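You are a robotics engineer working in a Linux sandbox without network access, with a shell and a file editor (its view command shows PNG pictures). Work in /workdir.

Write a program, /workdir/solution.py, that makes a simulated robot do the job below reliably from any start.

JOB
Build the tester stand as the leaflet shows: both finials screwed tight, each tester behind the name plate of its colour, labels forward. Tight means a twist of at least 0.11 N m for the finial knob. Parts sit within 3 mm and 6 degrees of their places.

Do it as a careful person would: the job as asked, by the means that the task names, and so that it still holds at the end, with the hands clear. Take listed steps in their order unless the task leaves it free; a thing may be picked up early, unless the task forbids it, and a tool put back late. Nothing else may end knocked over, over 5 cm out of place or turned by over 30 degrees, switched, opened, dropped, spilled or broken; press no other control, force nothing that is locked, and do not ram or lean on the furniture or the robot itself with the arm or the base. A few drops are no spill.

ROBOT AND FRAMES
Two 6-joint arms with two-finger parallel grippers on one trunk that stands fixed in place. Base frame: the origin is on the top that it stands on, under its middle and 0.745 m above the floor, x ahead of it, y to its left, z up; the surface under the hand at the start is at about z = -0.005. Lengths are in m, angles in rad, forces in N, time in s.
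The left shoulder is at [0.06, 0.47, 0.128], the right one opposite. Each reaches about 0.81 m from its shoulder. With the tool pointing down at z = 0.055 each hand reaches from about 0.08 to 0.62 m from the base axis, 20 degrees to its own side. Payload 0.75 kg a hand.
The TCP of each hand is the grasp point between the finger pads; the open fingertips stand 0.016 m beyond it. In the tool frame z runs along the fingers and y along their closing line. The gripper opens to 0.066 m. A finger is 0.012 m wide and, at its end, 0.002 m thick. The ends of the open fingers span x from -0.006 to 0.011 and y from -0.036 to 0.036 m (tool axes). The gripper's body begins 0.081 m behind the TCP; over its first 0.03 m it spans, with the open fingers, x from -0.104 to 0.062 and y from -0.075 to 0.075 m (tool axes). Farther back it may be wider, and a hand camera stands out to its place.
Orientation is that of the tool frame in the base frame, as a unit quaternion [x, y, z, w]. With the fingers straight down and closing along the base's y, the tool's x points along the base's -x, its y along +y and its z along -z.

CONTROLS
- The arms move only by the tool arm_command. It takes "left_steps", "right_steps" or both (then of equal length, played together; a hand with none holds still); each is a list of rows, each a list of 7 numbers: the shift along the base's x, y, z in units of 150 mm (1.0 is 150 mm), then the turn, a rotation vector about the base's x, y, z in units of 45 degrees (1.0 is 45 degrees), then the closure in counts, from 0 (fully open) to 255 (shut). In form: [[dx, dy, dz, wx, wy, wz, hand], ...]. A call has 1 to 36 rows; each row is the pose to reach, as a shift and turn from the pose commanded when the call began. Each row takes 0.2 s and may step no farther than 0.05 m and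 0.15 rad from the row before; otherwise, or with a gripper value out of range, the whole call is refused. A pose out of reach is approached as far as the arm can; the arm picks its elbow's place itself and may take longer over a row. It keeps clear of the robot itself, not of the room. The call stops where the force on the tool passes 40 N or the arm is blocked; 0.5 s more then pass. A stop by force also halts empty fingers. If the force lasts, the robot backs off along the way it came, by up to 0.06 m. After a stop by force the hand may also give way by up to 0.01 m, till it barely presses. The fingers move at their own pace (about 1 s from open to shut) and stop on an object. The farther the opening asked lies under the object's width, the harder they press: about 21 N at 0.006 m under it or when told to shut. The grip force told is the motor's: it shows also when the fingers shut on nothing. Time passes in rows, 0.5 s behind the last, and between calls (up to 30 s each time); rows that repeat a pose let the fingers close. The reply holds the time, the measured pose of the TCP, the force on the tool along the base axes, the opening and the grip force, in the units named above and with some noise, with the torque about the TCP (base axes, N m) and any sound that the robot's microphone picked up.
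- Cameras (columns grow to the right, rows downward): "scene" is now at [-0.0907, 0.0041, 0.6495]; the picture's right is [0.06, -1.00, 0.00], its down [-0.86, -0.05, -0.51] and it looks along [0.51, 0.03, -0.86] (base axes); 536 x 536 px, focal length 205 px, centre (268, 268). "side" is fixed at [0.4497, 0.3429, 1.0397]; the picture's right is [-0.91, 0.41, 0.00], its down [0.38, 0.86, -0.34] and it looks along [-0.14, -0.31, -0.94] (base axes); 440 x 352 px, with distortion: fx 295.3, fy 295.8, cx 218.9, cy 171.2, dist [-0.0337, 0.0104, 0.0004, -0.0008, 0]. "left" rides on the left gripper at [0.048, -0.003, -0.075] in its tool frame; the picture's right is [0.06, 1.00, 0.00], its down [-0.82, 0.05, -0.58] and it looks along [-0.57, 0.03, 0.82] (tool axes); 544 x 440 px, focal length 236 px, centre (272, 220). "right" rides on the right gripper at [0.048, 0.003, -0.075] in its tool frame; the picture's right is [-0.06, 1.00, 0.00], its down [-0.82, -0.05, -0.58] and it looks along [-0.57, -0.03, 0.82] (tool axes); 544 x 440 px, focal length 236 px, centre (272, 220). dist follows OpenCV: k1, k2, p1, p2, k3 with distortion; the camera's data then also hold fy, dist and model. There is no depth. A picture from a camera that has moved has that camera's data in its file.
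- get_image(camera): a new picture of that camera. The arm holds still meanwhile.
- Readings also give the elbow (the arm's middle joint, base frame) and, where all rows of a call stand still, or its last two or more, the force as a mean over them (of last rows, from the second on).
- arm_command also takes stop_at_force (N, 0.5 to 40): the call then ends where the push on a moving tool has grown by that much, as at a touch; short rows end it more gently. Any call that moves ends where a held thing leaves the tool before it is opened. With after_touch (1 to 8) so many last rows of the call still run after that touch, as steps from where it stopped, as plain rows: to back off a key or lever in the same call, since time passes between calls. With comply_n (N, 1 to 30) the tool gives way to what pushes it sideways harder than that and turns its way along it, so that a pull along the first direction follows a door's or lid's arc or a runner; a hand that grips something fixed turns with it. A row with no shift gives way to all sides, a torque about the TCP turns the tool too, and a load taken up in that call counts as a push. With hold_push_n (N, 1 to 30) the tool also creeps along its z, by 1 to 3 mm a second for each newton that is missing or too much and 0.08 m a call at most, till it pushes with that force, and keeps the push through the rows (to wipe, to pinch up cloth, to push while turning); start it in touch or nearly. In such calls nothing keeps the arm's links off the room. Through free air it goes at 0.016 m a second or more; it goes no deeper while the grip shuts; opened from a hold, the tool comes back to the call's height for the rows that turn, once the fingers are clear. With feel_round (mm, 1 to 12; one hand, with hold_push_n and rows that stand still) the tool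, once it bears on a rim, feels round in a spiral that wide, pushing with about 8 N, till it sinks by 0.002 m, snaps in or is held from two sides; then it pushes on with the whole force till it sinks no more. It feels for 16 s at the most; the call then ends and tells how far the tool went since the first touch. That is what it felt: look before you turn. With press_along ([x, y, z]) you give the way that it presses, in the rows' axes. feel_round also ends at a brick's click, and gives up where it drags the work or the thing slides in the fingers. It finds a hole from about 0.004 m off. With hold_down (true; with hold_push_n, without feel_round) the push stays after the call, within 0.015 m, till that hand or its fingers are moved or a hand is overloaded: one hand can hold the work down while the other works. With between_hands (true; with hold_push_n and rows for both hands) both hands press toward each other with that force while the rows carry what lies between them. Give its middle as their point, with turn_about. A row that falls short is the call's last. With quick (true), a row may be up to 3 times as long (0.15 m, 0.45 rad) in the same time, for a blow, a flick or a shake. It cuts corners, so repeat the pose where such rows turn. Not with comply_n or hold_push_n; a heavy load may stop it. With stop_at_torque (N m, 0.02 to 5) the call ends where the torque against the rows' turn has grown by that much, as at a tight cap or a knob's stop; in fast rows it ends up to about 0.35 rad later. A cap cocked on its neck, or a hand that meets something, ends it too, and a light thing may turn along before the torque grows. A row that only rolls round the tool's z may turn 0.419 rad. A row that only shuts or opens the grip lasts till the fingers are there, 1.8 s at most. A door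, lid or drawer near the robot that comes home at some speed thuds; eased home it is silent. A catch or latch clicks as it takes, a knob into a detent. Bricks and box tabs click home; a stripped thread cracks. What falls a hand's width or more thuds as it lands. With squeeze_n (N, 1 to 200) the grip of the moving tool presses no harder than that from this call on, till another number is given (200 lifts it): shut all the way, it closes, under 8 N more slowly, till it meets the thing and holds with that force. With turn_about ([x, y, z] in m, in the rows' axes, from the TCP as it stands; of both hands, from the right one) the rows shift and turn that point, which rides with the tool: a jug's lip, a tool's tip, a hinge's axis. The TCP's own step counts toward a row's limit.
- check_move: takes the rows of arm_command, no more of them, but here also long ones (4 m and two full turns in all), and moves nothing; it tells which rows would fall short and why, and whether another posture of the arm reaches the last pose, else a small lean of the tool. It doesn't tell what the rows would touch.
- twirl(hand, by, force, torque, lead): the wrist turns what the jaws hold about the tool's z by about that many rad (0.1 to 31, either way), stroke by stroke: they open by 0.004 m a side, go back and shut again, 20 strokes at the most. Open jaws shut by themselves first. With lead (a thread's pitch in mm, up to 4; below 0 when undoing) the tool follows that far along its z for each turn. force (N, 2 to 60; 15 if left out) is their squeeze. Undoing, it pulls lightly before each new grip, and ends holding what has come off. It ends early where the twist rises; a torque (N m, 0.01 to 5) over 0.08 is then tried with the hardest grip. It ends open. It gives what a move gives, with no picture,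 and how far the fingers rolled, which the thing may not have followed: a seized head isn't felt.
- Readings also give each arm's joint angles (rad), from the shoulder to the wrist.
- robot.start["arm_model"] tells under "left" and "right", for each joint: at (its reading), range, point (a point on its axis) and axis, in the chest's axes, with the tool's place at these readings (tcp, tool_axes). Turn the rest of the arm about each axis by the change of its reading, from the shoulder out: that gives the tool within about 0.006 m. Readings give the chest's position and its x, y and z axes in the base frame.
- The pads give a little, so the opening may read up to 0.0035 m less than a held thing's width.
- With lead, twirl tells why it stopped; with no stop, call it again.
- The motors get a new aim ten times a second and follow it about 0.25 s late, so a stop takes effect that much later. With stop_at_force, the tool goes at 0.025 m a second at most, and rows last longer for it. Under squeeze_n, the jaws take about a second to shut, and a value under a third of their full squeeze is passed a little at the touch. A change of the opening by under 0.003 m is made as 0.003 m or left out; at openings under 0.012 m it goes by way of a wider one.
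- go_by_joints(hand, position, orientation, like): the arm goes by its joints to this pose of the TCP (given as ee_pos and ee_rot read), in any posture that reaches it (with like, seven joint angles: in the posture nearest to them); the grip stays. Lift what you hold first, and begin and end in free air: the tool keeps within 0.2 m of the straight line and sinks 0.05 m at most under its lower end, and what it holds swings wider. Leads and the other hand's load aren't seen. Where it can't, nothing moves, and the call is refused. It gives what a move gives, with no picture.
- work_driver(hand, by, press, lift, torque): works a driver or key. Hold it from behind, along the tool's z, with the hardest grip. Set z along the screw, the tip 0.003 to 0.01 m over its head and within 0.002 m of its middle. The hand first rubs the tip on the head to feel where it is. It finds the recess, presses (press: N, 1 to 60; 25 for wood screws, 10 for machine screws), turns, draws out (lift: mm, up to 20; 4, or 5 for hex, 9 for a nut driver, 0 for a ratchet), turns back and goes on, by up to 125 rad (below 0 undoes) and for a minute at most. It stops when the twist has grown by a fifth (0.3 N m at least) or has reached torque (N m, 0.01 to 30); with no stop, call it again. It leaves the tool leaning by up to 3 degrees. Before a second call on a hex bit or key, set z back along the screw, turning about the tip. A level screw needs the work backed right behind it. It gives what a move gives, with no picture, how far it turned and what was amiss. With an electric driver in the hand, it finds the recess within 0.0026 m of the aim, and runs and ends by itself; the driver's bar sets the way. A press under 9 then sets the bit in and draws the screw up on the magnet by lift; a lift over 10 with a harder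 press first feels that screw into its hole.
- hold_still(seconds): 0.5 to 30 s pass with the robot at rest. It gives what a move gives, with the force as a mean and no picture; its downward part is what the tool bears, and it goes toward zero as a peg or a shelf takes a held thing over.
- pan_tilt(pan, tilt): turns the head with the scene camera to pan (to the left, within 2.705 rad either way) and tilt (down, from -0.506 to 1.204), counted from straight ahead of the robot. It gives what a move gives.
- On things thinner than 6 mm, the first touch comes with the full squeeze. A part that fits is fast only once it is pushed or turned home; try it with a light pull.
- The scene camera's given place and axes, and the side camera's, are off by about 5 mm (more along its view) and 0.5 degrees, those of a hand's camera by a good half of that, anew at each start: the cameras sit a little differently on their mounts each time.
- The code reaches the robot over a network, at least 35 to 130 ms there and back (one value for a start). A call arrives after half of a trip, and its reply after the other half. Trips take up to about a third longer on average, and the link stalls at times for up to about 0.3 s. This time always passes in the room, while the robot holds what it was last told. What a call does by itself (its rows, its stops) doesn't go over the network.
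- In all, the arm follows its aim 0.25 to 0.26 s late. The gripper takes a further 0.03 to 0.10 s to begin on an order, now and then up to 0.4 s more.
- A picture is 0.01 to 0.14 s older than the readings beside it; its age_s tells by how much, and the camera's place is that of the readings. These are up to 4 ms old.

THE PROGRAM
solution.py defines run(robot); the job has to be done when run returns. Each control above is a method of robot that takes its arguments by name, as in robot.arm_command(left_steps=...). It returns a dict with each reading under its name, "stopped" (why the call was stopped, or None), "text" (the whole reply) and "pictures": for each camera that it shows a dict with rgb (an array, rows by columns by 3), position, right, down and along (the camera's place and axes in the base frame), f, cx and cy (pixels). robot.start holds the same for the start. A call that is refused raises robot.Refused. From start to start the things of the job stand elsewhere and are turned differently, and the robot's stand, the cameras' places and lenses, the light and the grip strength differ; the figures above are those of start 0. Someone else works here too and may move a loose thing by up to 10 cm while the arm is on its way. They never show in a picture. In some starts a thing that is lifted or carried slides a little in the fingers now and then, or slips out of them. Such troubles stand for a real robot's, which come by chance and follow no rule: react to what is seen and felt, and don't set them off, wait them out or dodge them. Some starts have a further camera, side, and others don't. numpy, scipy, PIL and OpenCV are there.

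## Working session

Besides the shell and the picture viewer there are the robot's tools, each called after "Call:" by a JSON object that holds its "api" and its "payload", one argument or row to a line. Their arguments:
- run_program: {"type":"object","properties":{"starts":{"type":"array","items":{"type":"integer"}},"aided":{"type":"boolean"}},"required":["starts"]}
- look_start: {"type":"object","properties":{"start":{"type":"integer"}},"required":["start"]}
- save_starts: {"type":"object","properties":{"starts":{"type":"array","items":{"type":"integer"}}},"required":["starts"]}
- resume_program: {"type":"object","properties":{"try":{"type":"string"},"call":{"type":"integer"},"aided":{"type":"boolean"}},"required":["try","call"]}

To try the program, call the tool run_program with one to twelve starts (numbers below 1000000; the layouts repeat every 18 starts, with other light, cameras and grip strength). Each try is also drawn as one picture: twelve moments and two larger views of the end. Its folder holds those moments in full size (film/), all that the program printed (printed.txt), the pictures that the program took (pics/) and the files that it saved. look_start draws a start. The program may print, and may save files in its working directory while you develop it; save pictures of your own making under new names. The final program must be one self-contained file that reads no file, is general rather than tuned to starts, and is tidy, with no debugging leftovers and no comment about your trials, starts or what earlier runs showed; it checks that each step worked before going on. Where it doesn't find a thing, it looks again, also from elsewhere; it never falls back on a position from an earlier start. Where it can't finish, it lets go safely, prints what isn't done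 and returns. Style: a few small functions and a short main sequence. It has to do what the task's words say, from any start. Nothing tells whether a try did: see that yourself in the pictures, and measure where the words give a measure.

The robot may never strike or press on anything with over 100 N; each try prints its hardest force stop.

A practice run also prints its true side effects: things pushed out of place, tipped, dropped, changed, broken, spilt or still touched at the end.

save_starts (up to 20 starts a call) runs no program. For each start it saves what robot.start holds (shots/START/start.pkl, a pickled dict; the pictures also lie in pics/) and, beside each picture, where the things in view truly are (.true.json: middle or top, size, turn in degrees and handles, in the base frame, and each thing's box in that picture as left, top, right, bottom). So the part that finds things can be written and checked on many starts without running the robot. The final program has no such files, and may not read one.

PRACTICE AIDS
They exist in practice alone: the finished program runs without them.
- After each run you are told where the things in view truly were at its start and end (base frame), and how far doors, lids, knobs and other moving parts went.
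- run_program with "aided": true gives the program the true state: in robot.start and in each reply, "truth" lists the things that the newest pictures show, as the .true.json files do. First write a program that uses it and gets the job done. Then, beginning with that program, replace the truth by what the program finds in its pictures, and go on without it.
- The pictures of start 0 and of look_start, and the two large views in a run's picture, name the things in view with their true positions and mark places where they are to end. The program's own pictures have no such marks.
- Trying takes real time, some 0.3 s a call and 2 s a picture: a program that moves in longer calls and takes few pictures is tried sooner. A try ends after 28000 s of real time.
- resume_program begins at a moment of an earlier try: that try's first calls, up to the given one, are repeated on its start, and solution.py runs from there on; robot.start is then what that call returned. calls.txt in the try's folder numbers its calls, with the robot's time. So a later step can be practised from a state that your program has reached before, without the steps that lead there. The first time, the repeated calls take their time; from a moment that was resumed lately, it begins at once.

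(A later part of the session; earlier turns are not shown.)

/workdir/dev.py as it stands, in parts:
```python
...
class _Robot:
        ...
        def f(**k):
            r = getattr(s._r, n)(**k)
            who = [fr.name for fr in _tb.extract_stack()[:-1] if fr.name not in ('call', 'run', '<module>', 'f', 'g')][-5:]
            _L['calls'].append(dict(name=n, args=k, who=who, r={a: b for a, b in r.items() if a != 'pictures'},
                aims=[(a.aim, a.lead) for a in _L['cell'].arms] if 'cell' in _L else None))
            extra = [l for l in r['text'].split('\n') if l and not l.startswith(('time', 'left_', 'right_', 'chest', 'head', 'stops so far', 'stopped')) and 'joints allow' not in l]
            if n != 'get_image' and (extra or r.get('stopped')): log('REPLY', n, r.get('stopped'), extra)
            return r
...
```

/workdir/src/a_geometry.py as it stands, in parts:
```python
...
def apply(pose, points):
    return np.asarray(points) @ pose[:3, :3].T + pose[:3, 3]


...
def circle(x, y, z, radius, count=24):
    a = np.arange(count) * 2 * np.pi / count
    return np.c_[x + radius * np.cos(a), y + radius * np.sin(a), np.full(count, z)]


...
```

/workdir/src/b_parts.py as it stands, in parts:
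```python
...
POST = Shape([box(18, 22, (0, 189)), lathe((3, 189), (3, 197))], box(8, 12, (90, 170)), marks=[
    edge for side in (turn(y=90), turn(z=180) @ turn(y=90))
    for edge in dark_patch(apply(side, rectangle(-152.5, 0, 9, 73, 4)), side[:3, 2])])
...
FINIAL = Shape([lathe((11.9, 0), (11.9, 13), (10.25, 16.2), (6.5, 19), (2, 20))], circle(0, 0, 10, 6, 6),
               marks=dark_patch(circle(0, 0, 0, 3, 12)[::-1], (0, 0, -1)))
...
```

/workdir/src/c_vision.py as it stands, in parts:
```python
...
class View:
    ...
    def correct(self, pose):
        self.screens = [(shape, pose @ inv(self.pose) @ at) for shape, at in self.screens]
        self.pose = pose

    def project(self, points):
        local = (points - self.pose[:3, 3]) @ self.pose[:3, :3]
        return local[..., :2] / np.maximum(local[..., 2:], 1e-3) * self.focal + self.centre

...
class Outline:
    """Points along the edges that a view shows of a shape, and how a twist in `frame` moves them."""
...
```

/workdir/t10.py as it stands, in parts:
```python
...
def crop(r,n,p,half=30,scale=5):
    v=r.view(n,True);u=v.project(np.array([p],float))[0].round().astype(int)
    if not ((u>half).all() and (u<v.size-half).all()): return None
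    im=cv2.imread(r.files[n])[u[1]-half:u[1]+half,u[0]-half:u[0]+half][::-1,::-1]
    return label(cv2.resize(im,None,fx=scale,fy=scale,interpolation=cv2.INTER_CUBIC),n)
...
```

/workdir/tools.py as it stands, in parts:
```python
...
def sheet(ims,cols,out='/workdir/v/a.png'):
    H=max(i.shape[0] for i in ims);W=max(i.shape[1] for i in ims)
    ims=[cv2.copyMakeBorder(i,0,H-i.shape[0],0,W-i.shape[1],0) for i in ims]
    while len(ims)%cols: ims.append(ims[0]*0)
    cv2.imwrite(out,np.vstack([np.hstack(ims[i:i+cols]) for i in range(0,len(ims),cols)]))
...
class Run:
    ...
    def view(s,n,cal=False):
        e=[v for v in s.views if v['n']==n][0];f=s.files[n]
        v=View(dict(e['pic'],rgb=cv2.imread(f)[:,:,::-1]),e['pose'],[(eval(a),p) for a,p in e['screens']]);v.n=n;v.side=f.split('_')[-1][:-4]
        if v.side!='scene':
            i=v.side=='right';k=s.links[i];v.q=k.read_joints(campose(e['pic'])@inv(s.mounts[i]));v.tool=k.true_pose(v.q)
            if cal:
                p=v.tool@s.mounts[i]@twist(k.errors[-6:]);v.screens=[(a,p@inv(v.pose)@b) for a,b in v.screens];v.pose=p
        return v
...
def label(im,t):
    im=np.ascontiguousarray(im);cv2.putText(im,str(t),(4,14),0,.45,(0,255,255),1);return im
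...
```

Call:
{"api": "run_program", "payload": {
  "starts": [0,1,3,5],
  "aided": true
}}

```text
start 0: the program ran to its end; ended at 1875 s after 897 calls; force stops 0; side effects: none; picture: runs/018_start0/film.png
truly, at the start (base frame, m): display plinth middle [0.223, 0.002, 0.011], turned 82.0 degrees; riser middle [0.312, 0.385, 0.027], turned -102.0 degrees; display post middle [0.394, -0.207, 0.097], turned -93.0 degrees; display post middle [0.387, -0.357, 0.097], turned -93.0 degrees; header card middle [0.397, 0.286, 0.035], turned -90.0 degrees; name plate middle [0.25, 0.214, 0.013], turned -90.0 degrees; tester middle [0.249, -0.316, 0.053], turned -58.0 degrees; name plate middle [0.185, 0.246, 0.013], turned -90.0 degrees; tester middle [0.319, -0.204, 0.053], turned -68.0 degrees; name plate middle [0.25, 0.358, 0.013], turned -90.0 degrees; tester middle [0.313, -0.354, 0.053], turned -83.0 degrees; name plate middle [0.185, 0.326, 0.013], turned -90.0 degrees; tester middle [0.326, -0.262, 0.053], turned -8.0 degrees; name plate middle [0.25, 0.286, 0.013], turned -90.0 degrees; tester middle [0.253, -0.236, 0.053], turned -108.0 degrees; blotter cup middle [0.477, -0.317, 0.009], turned 87.0 degrees
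truly, at the end (base frame, m): display plinth middle [0.299, -0.11, 0.02], turned 141.0 degrees; riser middle [0.283, -0.127, 0.048], turned 141.0 degrees; display post middle [0.343, -0.229, 0.116], turned 141.0 degrees; display post middle [0.168, -0.085, 0.107], turned 141.0 degrees; header card middle [0.256, -0.154, 0.152], turned 141.0 degrees; name plate middle [0.251, 0.214, 0.013], turned -90.0 degrees; tester middle [0.249, -0.316, 0.053], turned -58.0 degrees; name plate middle [0.186, 0.246, 0.013], turned -90.0 degrees; tester middle [0.372, -0.251, 0.053], turned -121.0 degrees; name plate middle [0.251, 0.358, 0.013], turned -90.0 degrees; tester middle [0.313, -0.354, 0.053], turned -83.0 degrees; name plate middle [0.287, -0.004, 0.033], turned 141.0 degrees; tester middle [0.334, -0.274, 0.053], turned -23.0 degrees; name plate middle [0.246, -0.069, 0.066], turned 140.0 degrees; tester middle [0.253, -0.236, 0.053], turned -108.0 degrees; blotter cup middle [0.477, -0.317, 0.009], turned 87.0 degrees
Trouble: the right arm did not get there (stopped in row 14 (right hand): the held thing left the tool; the commanded pose is now the measured one).
Trouble: the finial of the left post is not to be found.
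Trouble: no hand can bring the finial of the left post to its place.
Trouble: the finial of the right post does not get tight.
Trouble: no hand can bring the finial of the right post to its place.
Trouble: no hand can bring the blue plate to its place.
Giving up: the blue plate could not be put in its place. Not done: left post, finial of the left post, finial of the right post, blue plate, green pla

start 1: the program ran to its end; ended at 3751 s after 1618 calls; force stops 0; side effects: none; picture: runs/018_start1/film.png
truly, at the start (base frame, m): display plinth middle [0.344, -0.106, 0.007], turned -88.0 degrees; riser middle [0.372, 0.178, 0.023], turned -92.0 degrees; display post middle [0.427, -0.319, 0.094], turned -95.0 degrees; display post middle [0.414, -0.468, 0.094], turned -95.0 degrees; header card middle [0.444, 0.175, 0.031], turned -92.0 degrees; name plate middle [0.295, 0.108, 0.009], turned -92.0 degrees; tester middle [0.294, -0.414, 0.049], turned 174.0 degrees; name plate middle [0.231, 0.143, 0.009], turned -92.0 degrees; tester middle [0.34, -0.297, 0.049], turned 92.0 degrees; name plate middle [0.3, 0.252, 0.009], turned -92.0 degrees; tester middle [0.339, -0.461, 0.049], turned -85.0 degrees; name plate middle [0.234, 0.223, 0.009], turned -92.0 degrees; tester middle [0.346, -0.386, 0.049], turned -125.0 degrees; name plate middle [0.297, 0.18, 0.009], turned -92.0 degrees; tester middle [0.283, -0.323, 0.049], turned -38.0 degrees; blotter cup middle [0.416, -0.414, 0.052], turned 144.0 degrees
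truly, at the end (base frame, m): display plinth middle [0.145, -0.078, 0.007], turned -92.0 degrees; riser middle [0.17, -0.079, 0.034], turned -92.0 degrees; display post middle [0.219, 0.031, 0.096], turned -92.0 degrees; display post middle [0.21, -0.193, 0.096], turned -91.0 degrees; header card middle [0.214, -0.08, 0.148], turned -92.0 degrees; name plate middle [0.075, 0.0, 0.027], turned -92.0 degrees; tester middle [0.111, -0.001, 0.051], turned -91.0 degrees; name plate middle [0.073, -0.076, 0.027], turned -92.0 degrees; tester middle [0.107, -0.077, 0.051], turned -93.0 degrees; name plate middle [0.07, -0.15, 0.027], turned -92.0 degrees; tester middle [0.104, -0.151, 0.051], turned -94.0 degrees; name plate middle [0.153, -0.014, 0.056], turned -92.0 degrees; tester middle [0.181, -0.015, 0.08], turned -90.0 degrees; name plate middle [0.148, -0.142, 0.056], turned -92.0 degrees; tester middle [0.176, -0.144, 0.08], turned -95.0 degrees; blotter cup middle [0.178, -0.079, 0.083], turned 143.0 degrees
Trouble: the right arm did not get there (stopped in row 20 (right hand): the held thing left the tool; the commanded pose is now the measured one).
Trouble: the right arm did not get there (stopped in row 4 (right hand): the held thing left the tool; the commanded pose is now the measured one).
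Trouble: the right arm did not get there (stopped in row 3 (right hand): the held thing left the tool; the commanded pose is now the measured one).
Trouble: the left post does not go in.
Trouble: no hand can bring the finial of the left post to its place.
Trouble: no hand can bring the amber plate to its place.
Trouble: the amber tester does not come right.
Giving up: dev: skipped parts. Not done: finial of the left post, purple tester.

start 3: the program ran to its end; ended at 3526 s after 1323 calls; force stops 0; side effects: none; picture: runs/018_start3/film.png
truly, at the start (base frame, m): display plinth middle [0.325, 0.065, 0.007], turned -151.0 degrees; riser middle [0.37, 0.366, 0.023], turned -84.0 degrees; display post middle [0.447, -0.135, 0.094], turned -84.0 degrees; display post middle [0.464, -0.284, 0.094], turned -84.0 degrees; header card middle [0.442, 0.374, 0.031], turned -84.0 degrees; name plate middle [0.303, 0.286, 0.009], turned -84.0 degrees; tester middle [0.325, -0.284, 0.049], turned -83.0 degrees; name plate middle [0.235, 0.311, 0.009], turned -84.0 degrees; tester middle [0.372, -0.143, 0.049], turned -59.0 degrees; name plate middle [0.288, 0.429, 0.009], turned -84.0 degrees; tester middle [0.408, -0.32, 0.049], turned 46.0 degrees; name plate middle [0.227, 0.391, 0.009], turned -84.0 degrees; tester middle [0.381, -0.218, 0.049], turned -114.0 degrees; name plate middle [0.296, 0.358, 0.009], turned -84.0 degrees; tester middle [0.312, -0.185, 0.049], turned -99.0 degrees; blotter cup middle [0.334, -0.361, 0.038], turned 88.0 degrees
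truly, at the end (base frame, m): display plinth middle [0.211, 0.067, 0.007], turned -115.0 degrees; riser middle [0.233, 0.057, 0.034], turned -115.0 degrees; display post middle [0.322, 0.138, 0.096], turned -115.0 degrees; display post middle [0.226, -0.064, 0.096], turned 65.0 degrees; header card middle [0.274, 0.037, 0.148], turned -115.0 degrees; name plate middle [0.178, 0.165, 0.027], turned -115.0 degrees; tester middle [0.21, 0.151, 0.051], turned -117.0 degrees; name plate middle [0.146, 0.097, 0.027], turned -115.0 degrees; tester middle [0.178, 0.083, 0.051], turned -117.0 degrees; name plate middle [0.114, 0.03, 0.027], turned -115.0 degrees; tester middle [0.146, 0.015, 0.051], turned -119.0 degrees; name plate middle [0.243, 0.124, 0.056], turned -115.0 degrees; tester middle [0.269, 0.111, 0.08], turned -119.0 degrees; name plate middle [0.189, 0.008, 0.056], turned -115.0 degrees; tester middle [0.213, -0.004, 0.08], turned -120.0 degrees; blotter cup middle [0.241, 0.054, 0.083], turned -30.0 degrees
Trouble: the left arm did not get there (stopped in row 9 (left hand): the held thing left the tool; the commanded pose is now the measured one).
Trouble: the left arm did not get there (stopped in row 2 (left hand): the held thing left the tool; the commanded pose is now the measured one).
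Trouble: the left arm did not get there (stopped in row 7 (left hand): the held thing left the tool; the commanded pose is now the measured one).
Trouble: the left arm did not get there (stopped in row 6 (left hand): the held thing left the tool; the commanded pose is now the measured one).
Trouble: the finial of the right post does not get tight.
Trouble: the right arm did not get there (out of reach).
Trouble: the blotter cup is not where it should be.
Giving up: dev: skipped parts. Not done: finial of the left post, finial of the right post.

start 5: the program ran to its end; ended at 2259 s after 1085 calls; force stops 1, the hardest at 48 N; side effects: none; picture: runs/018_start5/film.png
truly, at the start (base frame, m): display plinth middle [0.289, -0.004, 0.014], turned -88.0 degrees; riser middle [0.341, 0.277, 0.03], turned -83.0 degrees; display post middle [0.451, -0.208, 0.101], turned -84.0 degrees; display post middle [0.467, -0.357, 0.101], turned -84.0 degrees; header card middle [0.412, 0.286, 0.038], turned -83.0 degrees; name plate middle [0.275, 0.196, 0.016], turned -83.0 degrees; tester middle [0.322, -0.356, 0.056], turned -139.0 degrees; name plate middle [0.207, 0.22, 0.016], turned -83.0 degrees; tester middle [0.377, -0.216, 0.056], turned -59.0 degrees; name plate middle [0.258, 0.339, 0.016], turned -83.0 degrees; tester middle [0.392, -0.365, 0.056], turned -74.0 degrees; name plate middle [0.197, 0.299, 0.016], turned -83.0 degrees; tester middle [0.403, -0.289, 0.056], turned -135.0 degrees; name plate middle [0.267, 0.268, 0.016], turned -83.0 degrees; tester middle [0.315, -0.257, 0.056], turned -99.0 degrees; blotter cup middle [0.538, -0.298, 0.013], turned -86.0 degrees
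truly, at the end (base frame, m): display plinth middle [0.172, -0.012, 0.014], turned -90.0 degrees; riser middle [0.197, -0.011, 0.041], turned -90.0 degrees; display post middle [0.241, 0.1, 0.103], turned -90.0 degrees; display post middle [0.242, -0.124, 0.103], turned -90.0 degrees; header card middle [0.242, -0.012, 0.155], turned -90.0 degrees; name plate middle [0.099, 0.064, 0.034], turned -90.0 degrees; tester middle [0.134, 0.064, 0.058], turned -92.0 degrees; name plate middle [0.1, -0.012, 0.034], turned -90.0 degrees; tester middle [0.135, -0.012, 0.058], turned -92.0 degrees; name plate middle [0.1, -0.087, 0.034], turned -90.0 degrees; tester middle [0.135, -0.086, 0.058], turned -92.0 degrees; name plate middle [0.178, 0.052, 0.063], turned -89.0 degrees; tester middle [0.205, 0.054, 0.087], turned -95.0 degrees; name plate middle [0.178, -0.076, 0.063], turned -90.0 degrees; tester middle [0.206, -0.075, 0.087], turned -93.0 degrees; blotter cup middle [0.206, -0.011, 0.09], turned -101.0 degrees
Trouble: the finial of the left post is not where it should be.
Trouble: no hand can bring the finial of the left post to its place.
Trouble: no hand can bring the finial of the right post to its place.
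Trouble: the right arm did not get there (stopped in row 3 (right hand): the force on the tool passed its limit at 48 N (the readings are from after t
Trouble: the finial of the right post does not get tight.
Giving up: dev: skipped parts. Not done: finial of the left post, finial of the right post.
```

```bash
cd /workdir; cat o1.txt o2.txt; cat lg.sh; for k in 0 1 3 5; do tail -1 runs/018_start$k/log.txt; done; grep -n "move \|TROUBLE\|REPLY\|STOCK\|SURVEY\|slid\|slide" runs/018_start5/log.txt | cut -c1-170 | head -70
```

```text
1 plinth [152. -82.] -88 | fin left post FAIL(3,2) | fin right post r25w24k2.1>400,-60 r0w24k0.1 | purple plate l0w40k0.7>80,-84 r15w40k0.4>82,-159 r-15w40k0.1 | blue plate l30w40k1.3 | green plate l0w40k0.4 r15w40k0.1 | amber plate l30w40k1.6 46s
3 plinth [205.  49.] -109 | fin left post r0w24k0.4>140,-45 l0w24k0.1 | green plate l-20w3k0.4 34s
5 plinth [161.   0.] -94 | fin left post r0w24k0.5>370,0 l0w24k0.1 | purple plate l15w40k1.1>94,79 l-15w40k0.8 38s
7 plinth [213. -39.] -75 | fin left post r0w24k0.4>155,59 l0w24k0.1 | purple plate l15w40k0.4>143,-57 r-15w40k0.1 | green plate l15w40k0.4 r-15w40k0.1 32s
9 plinth [223. -13.] -85 | fin left post r0w24k0.4>189,21 l0w24k0.1 | green plate l15w40k0.4 r15w40k0.1 24s
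11 plinth [214.   3.] -90 | fin left post r-25w24k0.4>370,0 l0w24k0.1 | blotter cup r-115w30k0.4>3,-230 r55w30k0.1 59s
13 plinth [213.  -5.] -90 | fin left post r0w24k0.4>183,32 l0w24k0.1 65s
15 plinth [226.  41.] 124 | fin left post r230w24k1.0>42,-222 r-40w24k0.5>70,-150 r0w24k0.1 | fin right post FAIL(0,2) | blotter cup r90w30k0.6>103,-116 r55w30k0.3>70,-150 l25w30k0.1 | purple tester r25w30k0.3>400,-60 l40w30k0.1 | green tester r30w18k0.4 261s
17 plinth [218.  -7.] -87 | fin left post r0w24k0.5>190,-46 l0w24k0.1 28s
0 fin right post r0w24k0.4>370,0 l0w24k0.1 | blue plate l15w40k0.4>294,-8 r-15w40k0.1 | blotter cup r-115w30k0.4>3,-230 r55w30k0.1 53s
2 plinth [214.   5.] -93 | fin left post r0w24k0.4>186,44 l0w24k0.1 35s
4 plinth [159.   4.] -78 | fin left post r0w24k0.5>370,0 l0w24k0.1 | fin right post FAIL(0,2) | blue plate l30w40k0.4 | pink plate l30w40k0.4 32s
6 plinth [253.  -3.] 144 | blotter cup r-35w30k0.8>70,-150 l25w30k0.1 | purple tester r15w18k0.4 44s
8 plinth [220.  -8.] -87 | fin left post r0w24k0.4>188,27 l0w24k0.1 | blotter cup FAIL(0,11) 33s
10 plinth [140. -43.] -106 | plinth [212. -15.] -82 | fin left post r140w24k1.0>42,-222 r-40w24k0.6>370,0 l0w24k0.2 | purple plate l15w40k0.7>130,49 r15w40k0.4>151,-99 r-15w40k0.1 | green plate l15w40k0.4 r15w40k0.1 57s
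12 plinth [228. -19.] 62 | fin right post r0w24k0.4>272,0 l0w24k0.1 | purple plate l15w40k0.5>291,-52 r-15w40k0.2 | blue plate l15w40k0.4>291,-52 r-15w40k0.1 120s
14 plinth [221.  33.] 6 | fin left post r-25w24k0.4>333,14 l0w24k0.1 | fin right post r-25w24k0.4>333,14 l0w24k0.1 | purple plate l30w40k0.5>228,-38 r-15w40k0.1 123s
16 plinth [217.  16.] -94 | fin left post r0w24k0.5>184,-19 l0w24k0.1 | blotter cup r90w30k0.4>177,-230 r55w30k0.1 54s
#!/bin/bash
# lg.sh run start from to [extra-exclude-regex]
grep -v -E "sight_plinth|colour|survey|${5:-zzzz}" /workdir/runs/$(printf %03d $1)_start$2/log.txt | awk -F'[][]' -v a=$3 -v b=$4 '$2>=a && $2<=b' | sed -E 's/ +/ /g; s/\[ /[/g; s/ \]/]/g; s/-?0\. /0 /g; s/np.float64|array//g; s/ moved / /; s/\(the readings.*measured one//' | cut -c1-${W:-190}
[897] END cpu 490 wall 1948 sim 1875 pics 318
[1618] END cpu 389 wall 3216 sim 3751 pics 464
[1323] END cpu 620 wall 3309 sim 3526 pics 382
[1085] END cpu 278 wall 1992 sim 2259 pics 312
282:[52] SURVEY missing [] finials [(array([ 296., -148.,    4.]), np.float64(1.0)), (array([ 269., -416.,   17.]), np.float64(0.0))]
283:[52] plinth slide [-128.    0.    0.    0.    0.    0.] 34 124
285:[52] move right ((0, -12.5, 28), -10, 18, 180) 0.03 0.06 [162.22  -4.54  -2.55] 1.0
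290:[63] slid [-2.91 -4.15  0.   -0.    0.    0.24] [ 0.    0.    3.71 -0.9   0.55 -0.  ] 18.6 [-3.6, -10.1, -12.1]
292:[65] slid [10.65 -8.36  0.   -0.    0.   -2.56] [-0.    0.    1.59 -1.29 -0.1   0.  ] 18.6 [6.9, 10.7, -6.4]
294:[67] slid [ 9.97 -7.19  0.   -0.    0.   -1.55] [-0.    0.    2.2  -1.38 -0.17  0.  ] 18.6 [5.8, 10.8, -8.1]
297:[72] move left ((0, 0, 37), 0, 56, 0) 0.04 0.07 [197.16 -11.66  22.91] 1.0
321:[104] move right ((0, 0, 150), 30, 22, 0) 0.03 0.07 [242.34  99.78   2.62] 1.0
348:[141] move right ((0, 0, 150), 15, 22, 0) 0.03 0.05 [ 242.89 -123.32    3.06] 1.0
375:[175] move left ((0, 0, 62), 15, 3, 0) 0.03 0.08 [242.69 -11.67 120.41] 1.0
414:[220] move right ((0, 0, 10), -25, 24, 0) 0.13 0.49 [370.     0.    -2.55] 1.0
417:[223] TROUBLE the finial of the left post is not where it should be ['persist', 'persist', 'bring', 'grasp', 'check_resting']
451:[260] STOCK lost ['finial of the left post']
510:[260] STOCK missing []
512:[260] TROUBLE no hand can bring the finial of the left post to its place ['build', 'persist', 'persist', 'bring', 'plan']
548:[292] STOCK lost ['finial of the right post']
607:[292] STOCK missing []
609:[292] TROUBLE no hand can bring the finial of the left post to its place ['build', 'persist', 'persist', 'bring', 'plan']
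645:[324] STOCK lost []
646:[324] STOCK missing []
648:[324] TROUBLE no hand can bring the finial of the left post to its place ['build', 'persist', 'persist', 'bring', 'plan']
684:[356] STOCK lost []
685:[356] STOCK missing []
687:[356] TROUBLE no hand can bring the finial of the left post to its place ['build', 'persist', 'persist', 'bring', 'plan']
688:[356] TROUBLE the finial of the left post could not be put in its place ['run', 'run', 'build', 'persist', 'persist']
690:[356] TROUBLE no hand can bring the finial of the right post to its place ['build', 'persist', 'persist', 'bring', 'plan']
726:[388] STOCK lost []
727:[388] STOCK missing []
729:[388] move right ((0, 0, 8), 140, 24, 0) 0.19 1.03 [  60.   -230.      9.35] 0.0
740:[412] move right ((0, 0, 10), -40, 24, 0) 0.13 0.47 [  50.   -230.     -2.55] 1.0
747:[435] REPLY arm_command stopped in row 3 (right hand): the force on the tool passed its limit at 48 N (the readings are from after the stop); the commanded pose is no
748:[435] TROUBLE the right arm did not get there (stopped in row 3 (right hand): the force on the tool passed its limit at 48 N (the readings are from after the stop); t
788:[483] STOCK lost ['finial of the right post']
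847:[483] STOCK missing []
849:[483] move right ((0, 0, 13), 50, 24, 0) 0.14 0.64 [ 130.   -230.     -2.55] 1.0
860:[507] move right ((0, 0, 13), 0, 24, 0) 0.04 0.1 [ 243.82 -123.52  193.04] 1.0
876:[534] REPLY twirl the grip shut on nothing ['heard: thud', 'fingers rolled: 0.0', 'strokes: 0']
877:[534] TROUBLE the finial of the right post does not get tight ['persist', 'persist', 'bring', 'transfer', 'screw_tight']
911:[575] STOCK lost ['finial of the right post']
970:[575] STOCK missing []
972:[575] TROUBLE no hand can bring the finial of the right post to its place ['build', 'persist', 'persist', 'bring', 'plan']
1008:[607] STOCK lost []
1009:[607] STOCK missing []
1011:[607] TROUBLE no hand can bring the finial of the right post to its place ['build', 'persist', 'persist', 'bring', 'plan']
1012:[607] TROUBLE the finial of the right post could not be put in its place ['run', 'run', 'build', 'persist', 'persist']
1014:[607] move left ((0, 0, 22), -15, 40, 270) 0.08 0.21 [178.9  -75.92  48.89] 1.0
1042:[640] move left ((0, 0, 22), 15, 40, 270) 0.07 0.52 [100.33 -87.32  18.75] 1.0
1066:[674] move right ((0, 0, 22), -15, 40, 270) 0.07 0.15 [177.1   51.54  47.6 ] 1.0
1094:[709] move left ((0, 0, 22), 0, 40, 270) 0.09 0.21 [100.22 -87.34  19.96] 1.0
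1119:[743] move left ((0, 0, 22), 30, 40, 270) 0.11 0.21 [ 99.86 -12.54  18.51] 1.0
1143:[776] move left ((0, 0, 22), 0, 40, 90) 0.12 0.2 [99.58 62.41 18.93] 1.0
1166:[809] move right ((0, 0, 73), 30, 18, 120) 0.06 0.12 [206.59  51.82  43.03] 1.0
1196:[843] move left ((0, 0, 73), 30, 18, 120) 0.06 0.12 [206.38  53.42  43.08] 1.0
1229:[880] move right ((0, 0, 42), 70, 30, 0) 0.25 0.36 [206.23 -10.48  42.91] 1.0
1269:[935] move right ((0, 0, 46), 40, 30, 120) 0.03 0.11 [207.36 -74.41  42.74] 1.0
1300:[969] move right ((0, 0, 46), 25, 30, 120) 0.03 0.07 [134.68  63.82  16.61] 1.0
1305:[973] move right ((0, 0, 46), 25, 30, 120) 0.03 0.07 [134.68  63.82  16.61] 1.0
1332:[1008] move right ((0, 0, 46), 10, 30, 120) 0.03 0.07 [135.41 -11.44  15.87] 1.0
1359:[1046] move right ((0, 0, 46), 25, 30, 120) 0.03 0.05 [135.76 -86.54  15.94] 1.0
1364:[1050] move right ((0, 0, 46), 25, 30, 120) 0.03 0.05 [135.76 -86.54  15.94] 1.0
1390:[1083] TROUBLE dev: skipped parts ['<module>', 'run', 'run', 'build', 'persist']
```

View /workdir/runs/018_start5/film.png

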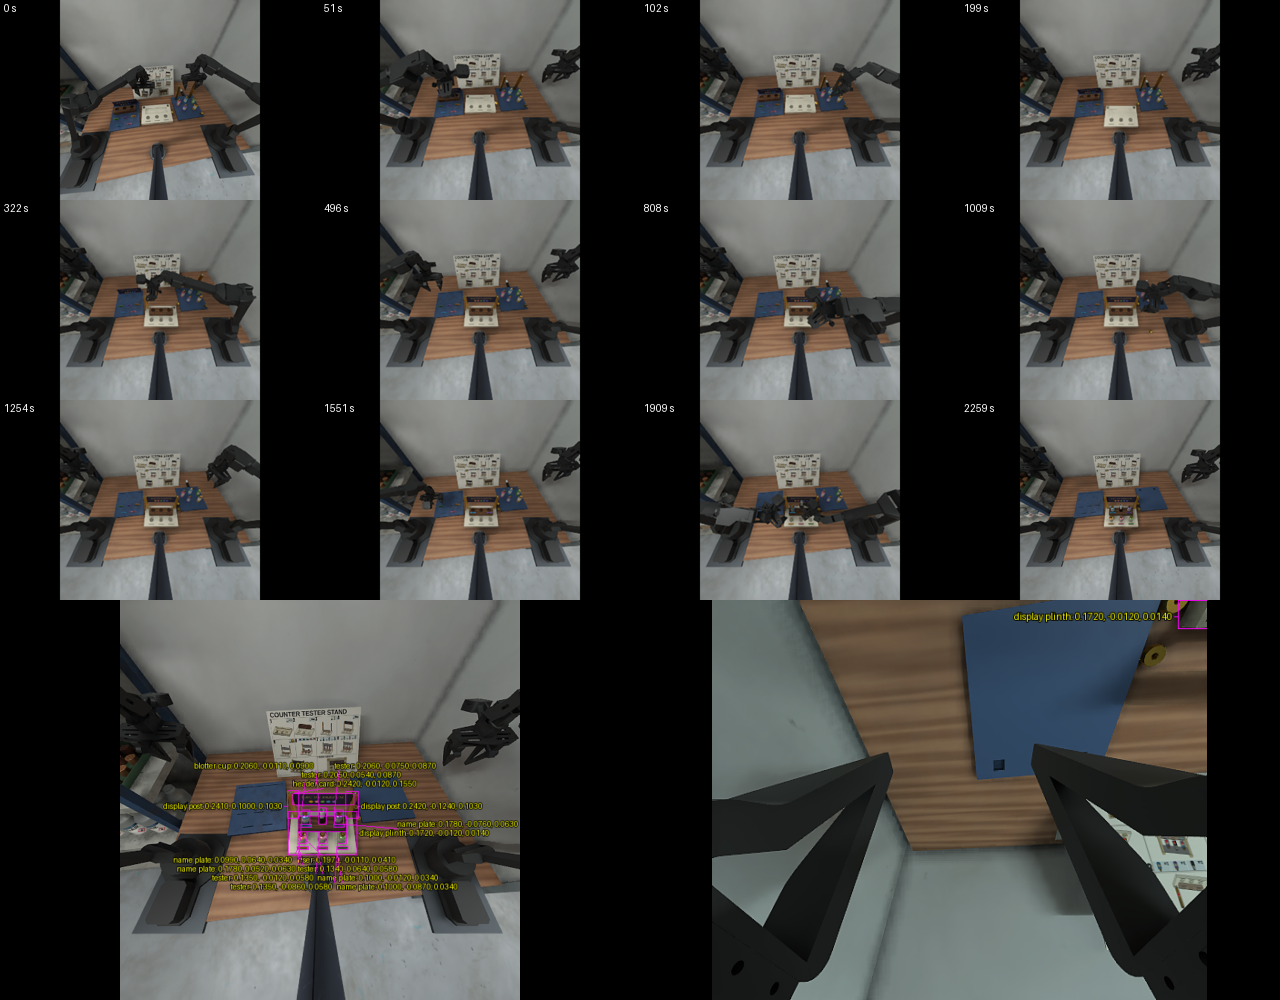

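```bash
cd /workdir
cat t10.py; grep -n "finial" runs/018_start5/log.txt | awk -F'[][]' '$2<=223' | grep colour | cut -c1-120 | awk '$NF!=0.0 && $NF!="-0.0" || $11>0.7' | head -50
```

```text
from tools import *
def crop(r,n,p,half=30,scale=5):
    v=r.view(n,True);u=v.project(np.array([p],float))[0].round().astype(int)
    if not ((u>half).all() and (u<v.size-half).all()): return None
    im=cv2.imread(r.files[n])[u[1]-half:u[1]+half,u[0]-half:u[0]+half][::-1,::-1]
    return label(cv2.resize(im,None,fx=scale,fy=scale,interpolation=cv2.INTER_CUBIC),n)
if __name__=='__main__':
    r=Run(13,4)
    ims=[crop(r,n,(359,-342,14),24) for n in (40,42,44,46,48,50)]
    ims+=[crop(r,n,(290,-140,16),24) for n in (40,42,46,50)]+[crop(r,187,(290,-140,16),40,3),crop(r,270,(257,118,203),60,2)]
    r=Run(13,1)
    for t in r.survey[0]:
        if t[1]=='FINIAL': print(t[2]);p=apply(t[2],FINIAL.middle);ims+=[x for x in [crop(r,v['n'],p,24) for v in r.views[1:] if v['n']<r.survey[2]+1] if x is not None][-6:]
    sheet([i for i in ims if i is not None],6)
167:[52]     finial of the left post colour 0.07 q 0.04 6 [ 452.4  -210.31  190.82] 1.0
169:[52]     finial of the left post colour 0.98 q 0.55 6 [ 266.23 -407.92   10.19] 1.0
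171:[52]     finial of the left post colour 0.98 q 0.71 6 [ 296.46 -149.09   17.48] -1.0
173:[52]     finial of the left post colour 0.76 q 0.28 6 [344.95 278.5   48.15] 1.0
175:[52]     finial of the left post colour 0.78 q 0.34 6 [340.25 339.06  47.02] 1.0
177:[52]     finial of the left post colour 0.98 q 0.47 6 [ 295.57 -146.1    -4.66] 1.0
179:[52]     finial of the left post colour 0.98 q 0.71 6 [ 296.05 -147.74    3.52] 1.0
181:[52]     finial of the left post colour 0.98 q 0.72 6 [ 296.1  -147.89    4.33] 1.0
183:[52]     finial of the left post colour 0.98 q 0.70 6 [ 296.44 -148.94   16.29] -1.0
185:[52]     finial of the left post colour 0.98 q 0.71 6 [ 296.43 -149.1    17.53] -1.0
187:[52]     finial of the left post colour 0.98 q 0.70 6 [ 296.38 -149.47   18.69] -1.0
189:[52]     finial of the left post colour 0.98 q 0.42 6 [ 296.46 -156.02   10.06] 0.0
191:[52]     finial of the left post colour 0.98 q 0.40 6 [ 299.12 -155.39   10.22] -0.01
193:[52]     finial of the left post colour 0.98 q 0.43 6 [ 301.14 -154.36   10.44] -0.0
195:[52]     finial of the left post colour 0.98 q 0.48 6 [ 303.67 -152.96   10.48] 0.01
197:[52]     finial of the left post colour 0.98 q 0.48 6 [ 305.43 -147.56    9.42] 0.0
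199:[52]     finial of the left post colour 0.98 q 0.53 6 [ 305.98 -143.99    6.7 ] 0.03
201:[52]     finial of the left post colour 0.98 q 0.61 6 [ 303.23 -142.47    9.9 ] 0.04
203:[52]     finial of the left post colour 0.98 q 0.62 6 [ 301.44 -141.1    10.69] 0.03
205:[52]     finial of the left post colour 0.98 q 0.60 6 [ 299.14 -139.66   10.37] 0.01
207:[52]     finial of the left post colour 0.98 q 0.58 6 [ 296.61 -140.14   11.64] 0.0
209:[52]     finial of the left post colour 0.98 q 0.52 6 [ 293.51 -140.19   11.51] 0.01
211:[52]     finial of the left post colour 0.98 q 0.56 6 [ 291.67 -141.05   12.07] 0.03
213:[52]     finial of the left post colour 0.98 q 0.56 6 [ 289.44 -143.59   12.08] 0.04
215:[52]     finial of the left post colour 0.98 q 0.49 6 [ 288.04 -146.62   11.75] 0.03
217:[52]     finial of the left post colour 0.98 q 0.49 6 [ 288.11 -149.58   11.55] 0.0
219:[52]     finial of the left post colour 0.98 q 0.47 6 [ 289.05 -152.17   12.17] -0.0
221:[52]     finial of the left post colour 0.98 q 0.45 6 [ 290.45 -154.61   12.51] 0.01
223:[52]     finial of the left post colour 0.98 q 0.42 6 [ 293.19 -156.67   12.88] -0.02
225:[52]     finial of the right post colour 0.18 q 0.09 4 [ 466.09 -357.8   190.91] 1.0
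227:[52]     finial of the right post colour 0.98 q 0.55 6 [ 266.2  -407.81   10.29] 1.0
229:[52]     finial of the right post colour 0.76 q 0.28 6 [344.89 278.5   48.22] 1.0
231:[52]     finial of the right post colour 0.78 q 0.34 6 [340.36 339.07  46.87] 1.0
233:[52]     finial of the right post colour 0.72 q 0.39 6 [355.19 211.55  45.5 ] 1.0
235:[52]     finial of the right post colour 0.98 q 0.52 6 [ 266.09 -408.07    8.91] 1.0
237:[52]     finial of the right post colour 0.98 q 0.54 6 [ 266.18 -407.89   10.01] 1.0
239:[52]     finial of the right post colour 0.98 q 0.55 6 [ 266.24 -407.7    10.87] 1.0
241:[52]     finial of the right post colour 0.98 q 0.51 6 [ 266.36 -408.2    25.01] -1.0
243:[52]     finial of the right post colour 0.98 q 0.56 6 [ 266.32 -407.99   25.69] -1.0
245:[52]     finial of the right post colour 0.98 q 0.53 6 [ 266.13 -407.53   26.84] -1.0
247:[52]     finial of the right post colour 0.98 q 0.55 6 [ 265.98 -416.1    17.68] 0.01
249:[52]     finial of the right post colour 0.98 q 0.57 6 [ 268.8  -415.85   16.93] 0.0
251:[52]     finial of the right post colour 0.98 q 0.54 6 [ 270.49 -414.99   17.17] 0.0
253:[52]     finial of the right post colour 0.98 q 0.43 6 [ 272.58 -412.91   16.64] 0.01
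255:[52]     finial of the right post colour 0.98 q 0.45 6 [ 274.23 -409.15   18.1 ] 0.01
257:[52]     finial of the right post colour 0.98 q 0.48 6 [ 275.56 -406.62   17.6 ] 0.04
259:[52]     finial of the right post colour 0.98 q 0.45 6 [ 275.61 -404.64   17.67] 0.04
261:[52]     finial of the right post colour 0.98 q 0.30 6 [ 271.49 -401.07   18.59] 0.01
263:[52]     finial of the right post colour 0.98 q 0.30 6 [ 268.05 -399.54   18.34] 0.01
265:[52]     finial of the right post colour 0.98 q 0.33 6 [ 264.21 -399.81   18.76] -0.01
```

```bash
cd /workdir && python3 - <<'E'
from t10 import *
r=Run(18,5);ims=[]
for p in((296,-148,9),(266,-408,18)):
    ims+=[x for x in [crop(r,v['n'],p,20,5) for v in r.views[1:] if 28<v['n']<53] if x is not None][-7:]
ims+=[crop(r,223,(296,-148,9),50,2)]
for v in r.views:
    if 388<v['n']<395: ims+=[crop(r,v['n'],(266,-408,18),50,2)]
    if 412<v['n']<420: ims+=[crop(r,v['n'],(50,-230,10),50,2)]
    if 507<v['n']<513: ims+=[crop(r,v['n'],(130,-230,10),50,2)]
    if 518<v['n']<534: ims+=[crop(r,v['n'],(243,-123,205),50,2)]
sheet([i for i in ims if i is not None],7)
E
./lg.sh 18 5 507 535
```

```text
[507] fit 454 confirm FINIAL q 0.63 n 57 [-1.15 1.2 0.96 0.31 0.21 0.]
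[507] plan finial of the right post 10 2 0.1
[507] move right ((0, 0, 13), 0, 24, 0) 0.04 0.1 [243.82 -123.52 193.04] 1.0
[509] fit 455 confirm FINIAL q 0.66 n 51 [0.09 -1.68 0.78 -0.09 0.18 0.]
[516] at grip [-0.69 -0.04 0.14 0.58 0.29 -0.52]
[517] gripped finial of the right post 23.5 [-1.34 -1.36 -0.07 0.13 0.42 -0.37]
[523] fit 456 track PLINTH q 0.85 n 133 [0.22 -0.45 0.47 0 0 0.08]
[523] fit 457 align PLINTH q 0.71 n 37 [0.06 0.36 -1.33 0.09 -0.07 -0.09]
[523] fit 458 track POST q 0.58 n 173 [0.3 -0.26 0 1.16 -0.36 -0.01]
[527] hover [0.04 0.4 12.45 0.67 -0.14 0.23]
[528] sink 5 [-0.2 -0.3 -4.4] [2.7, 6.0, 3.9]
[529] sink 10 [-0.3 -0.5 -4.5] [2.3, 6.5, 7.0]
[530] sink 15 [0.2 0.7 -6.4] [0.8, 1.6, 15.1]
[533] fit 461 track PLINTH q 0.86 n 127 [-0.01 0.27 0.21 0 0 0.01]
[533] fit 462 align PLINTH q 0.71 n 37 [0.05 0.29 -1.31 0.09 -0.09 -0.11]
[533] fit 463 track POST q 0.56 n 167 [-0.24 0.24 0 -0.51 0.24 0.]
[533] down finial of the right post aside 0.1 above 8.7 [-0.03 0.13 6.44 11.04 -2.14 0.17]
[534] REPLY twirl the grip shut on nothing ['heard: thud', 'fingers rolled: 0.0', 'strokes: 0']
[534] TROUBLE the finial of the right post does not get tight ['persist', 'persist', 'bring', 'transfer', 'screw_tight']
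```

View /workdir/v/a.png

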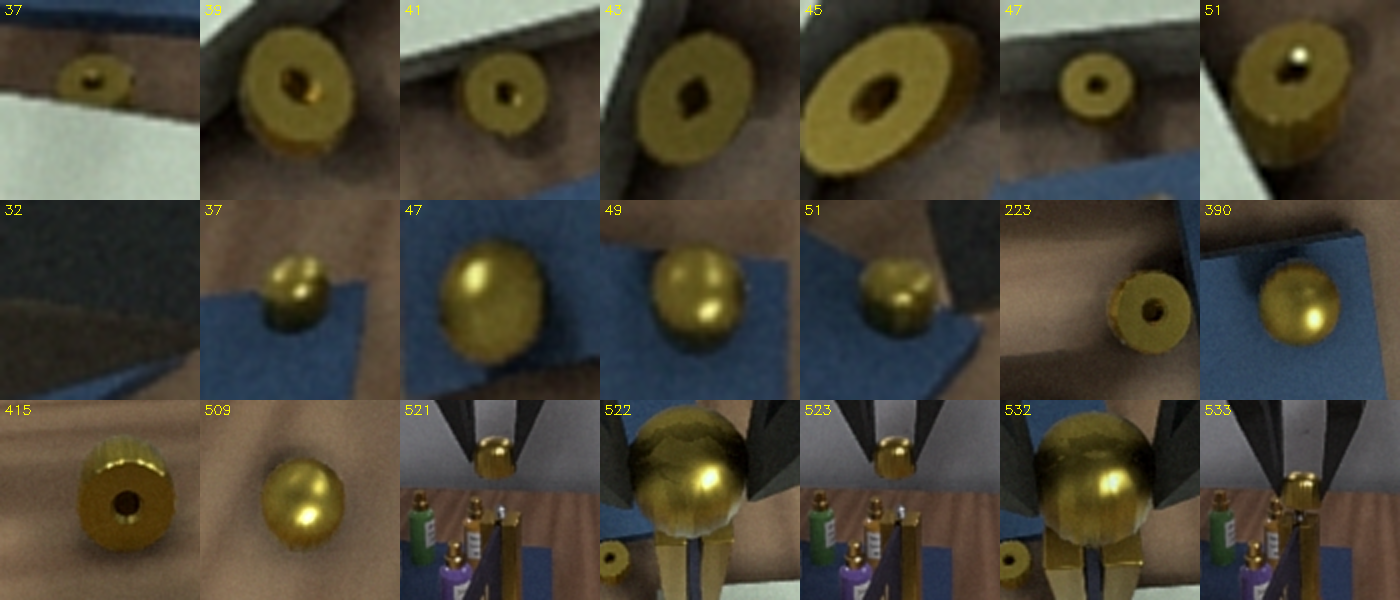

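```bash
cd /workdir && for k in 0 1 3; do echo == $k; for n in $(grep "REPLY twirl" runs/018_start$k/log.txt | awk -F'[][]' '{print $2}' | head -1); do ./lg.sh 18 $k $((n-28)) $((n+8)) "PLINTH"; done; done; cat twirl.txt | head -30
```

```text
== 0
[504] hover [0.8 -0.13 10.82 0.41 0.01 0.02]
[505] sink 5 [0.2 0 -2.1] [1.1, 7.1, 5.1]
[506] sink 10 [1.9 1. -4.1] [1.7, 4.7, 11.4]
[509] fit 491 track POST q 0.75 n 294 [0.12 -0.12 0.01 -0.03 0.06 -0.01]
[509] down finial of the right post aside 2.8 above 7.2 [2.74 0.43 6.94 0.48 -1.2 -0.14]
[512] fit 496 track POST q 0.68 n 317 [0.04 0.16 -0.01 -0.03 -0.07 0.01]
[518] hover [0.02 0.09 11.27 0.79 -0.06 0.03]
[519] sink 5 [-0.7 0.1 -3.6] [1.4, 7.6, 3.9]
[520] sink 10 [-0.5 0.2 -3.7] [-0.1, 6.1, 7.0]
[521] sink 15 [0 1.5 -4.3] [0.0, 2.7, 16.3]
[524] fit 501 track POST q 0.76 n 288 [-0.13 -0.48 0.04 -0.13 0.06 -0.01]
[524] down finial of the right post aside 1.8 above 7.7 [-1.78 0.33 7.42 0.91 0.67 0.4]
[525] REPLY twirl the force on the tool changed by as much as was asked; the commanded pose is now the measured one ['fingers rolled: 1.571', 'strokes: 2']
[525] TROUBLE the finial of the right post does not get tight ['persist', 'persist', 'bring', 'transfer', 'screw_tight']
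== 1
[822] hover [-0.45 -0.09 11.13 0.22 -0.28 -0.02]
[823] sink 5 [-0.2 -0.5 -4.] [1.6, 4.2, -0.3]
[824] sink 10 [0.7 0.6 -4.3] [1.3, 4.3, 8.0]
[825] sink 15 [1. 1.7 -7.3] [-1.0, -0.3, 14.5]
[828] fit 511 track POST q 0.56 n 152 [-0.21 -0.25 0 -0.69 0.34 0.]
[828] down finial of the right post aside 1.4 above 7.2 [-1.12 -0.79 7.04 0.68 0.62 -0.44]
[831] fit 516 track POST q 0.51 n 195 [0.12 0.06 0 1.12 -0.43 -0.01]
[839] hover [-0.22 -1.52 9.83 -0.23 -0.49 0.25]
[840] sink 5 [-0.2 -0.3 -1.7] [1.9, 3.8, 1.1]
[841] sink 10 [0.7 2.5 -3.] [-0.1, 1.7, 14.6]
[844] fit 521 track POST q 0.56 n 163 [-0.21 -0.08 0 -0.59 0.3 0.01]
[844] down finial of the right post aside 1.1 above 6.6 [-0.81 -0.74 6.54 0.22 0.07 0.32]
[845] REPLY twirl None ['fingers rolled: 4.887', 'strokes: 6']
[846] REPLY twirl None ['fingers rolled: 3.875', 'strokes: 6']
[847] REPLY twirl None ['fingers rolled: 3.159', 'strokes: 3']
[848] REPLY twirl None ['fingers rolled: 7.435', 'strokes: 5']
[849] REPLY twirl None ['fingers rolled: 5.114', 'strokes: 6']
[850] REPLY twirl the twist at the wrist rose to the torque asked for ['fingers rolled: 11.694', 'strokes: 6']
== 3
[502] fit 401 confirm FINIAL q 0.72 n 34 [0.22 -0.22 0.18 -0.18 -0.04 0.]
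[508] at grip [-0.08 -0.53 1.2 -0.12 0.7 0.42]
[509] gripped finial of the left post 24.3 [0.42 -0.54 1.11 -0.19 0.57 0.05]
[515] fit 404 track POST q 0.45 n 207 [-0.14 0.24 0 0.06 0.11 0.]
[522] hover [0.38 0.39 11.14 -0.38 -0.07 -0.06]
[523] sink 5 [0.2 -0.3 -3.1] [4.7, -6.0, 3.8]
[524] sink 10 [-0.6 0.4 -3.3] [3.3, -3.4, 5.9]
[525] sink 15 [1. -1.8 -5.] [1.3, -2.3, 14.7]
[528] fit 409 track POST q 0.49 n 172 [-0.09 0.23 0 0.33 0.68 0.]
[528] down finial of the left post aside 0.4 above 10.9 [-0.17 -0.32 10.37 -2.21 -1.3 0.01]
[529] REPLY twirl None ['fingers rolled: 2.635', 'strokes: 4']
[530] REPLY twirl the twist at the wrist rose to the torque asked for ['fingers rolled: 0.297', 'strokes: 3']
[535] fit 414 track POST q 0.59 n 108 [-0.84 0.18 0.01 -0.83 -0.6 0.01]
[535] fit 415 confirm FINIAL q 0.56 n 54 [-0.99 0.35 0.72 -0.19 -0.02 -0.03]
[535] plan finial of the right post 8 2 0.14
[535] move right ((0, 0, 13), 0, 24, 0) 0.07 0.14 [220.52 -60.28 185.15] 1.0
tight
```

```bash
cd /workdir && cat >> tools.py <<'E'
def zoom(r,n,p,half=30,size=280,items=()):
    """crop of picture n about world point p (half-width in mm)"""
    v=r.view(n);fs=[q for f in r.fits for m,q in f['views'] if m==n]
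    if fs: v.correct(fs[-1])
    p=np.array(p,float);u=v.project(p[None])[0];s=size/2/(half*v.focal/apply(inv(v.pose),p)[2])
    if s<0 or not((u>0).all() and (u<v.size).all()): return None
    M=np.array([[-s,0,size/2+s*u[0]],[0,-s,size/2+s*u[1]]]);im=cv2.warpAffine(cv2.imread(r.files[n]),M,(size,size),flags=cv2.INTER_CUBIC)
    im=(255*(im/255.)**.75).astype('u1')
    for k,(sh,po) in enumerate(items):
        for w in Outline(v,sh,po,po,()).pixels: cv2.circle(im,tuple(np.rint(M@np.r_[w,1]).astype(int).tolist()),1,[(0,0,255),(0,255,0),(255,255,0)][k%3],-1)
    return label(im,f'{r.k}:{n}')
def lastfit(r,n,shape): return [f for f in r.fits if f['n']<=n and f['shape']==shape][-1]['pose']
E
python3 - <<'E'
from tools import *
ims=[]
for k,ns in((5,(523,533)),(0,(512,524)),(1,(831,844,855)),(3,(515,528,535))):
    r=Run(18,k)
    for n in ns:
        P=lastfit(r,n,'POST');F=lastfit(r,n,'FINIAL');ims.append(zoom(r,n,apply(P,(0,0,205)),36,300,[(POST,P),(FINIAL,F)]))
sheet(ims,5)
E
```

```text
(no output)
```

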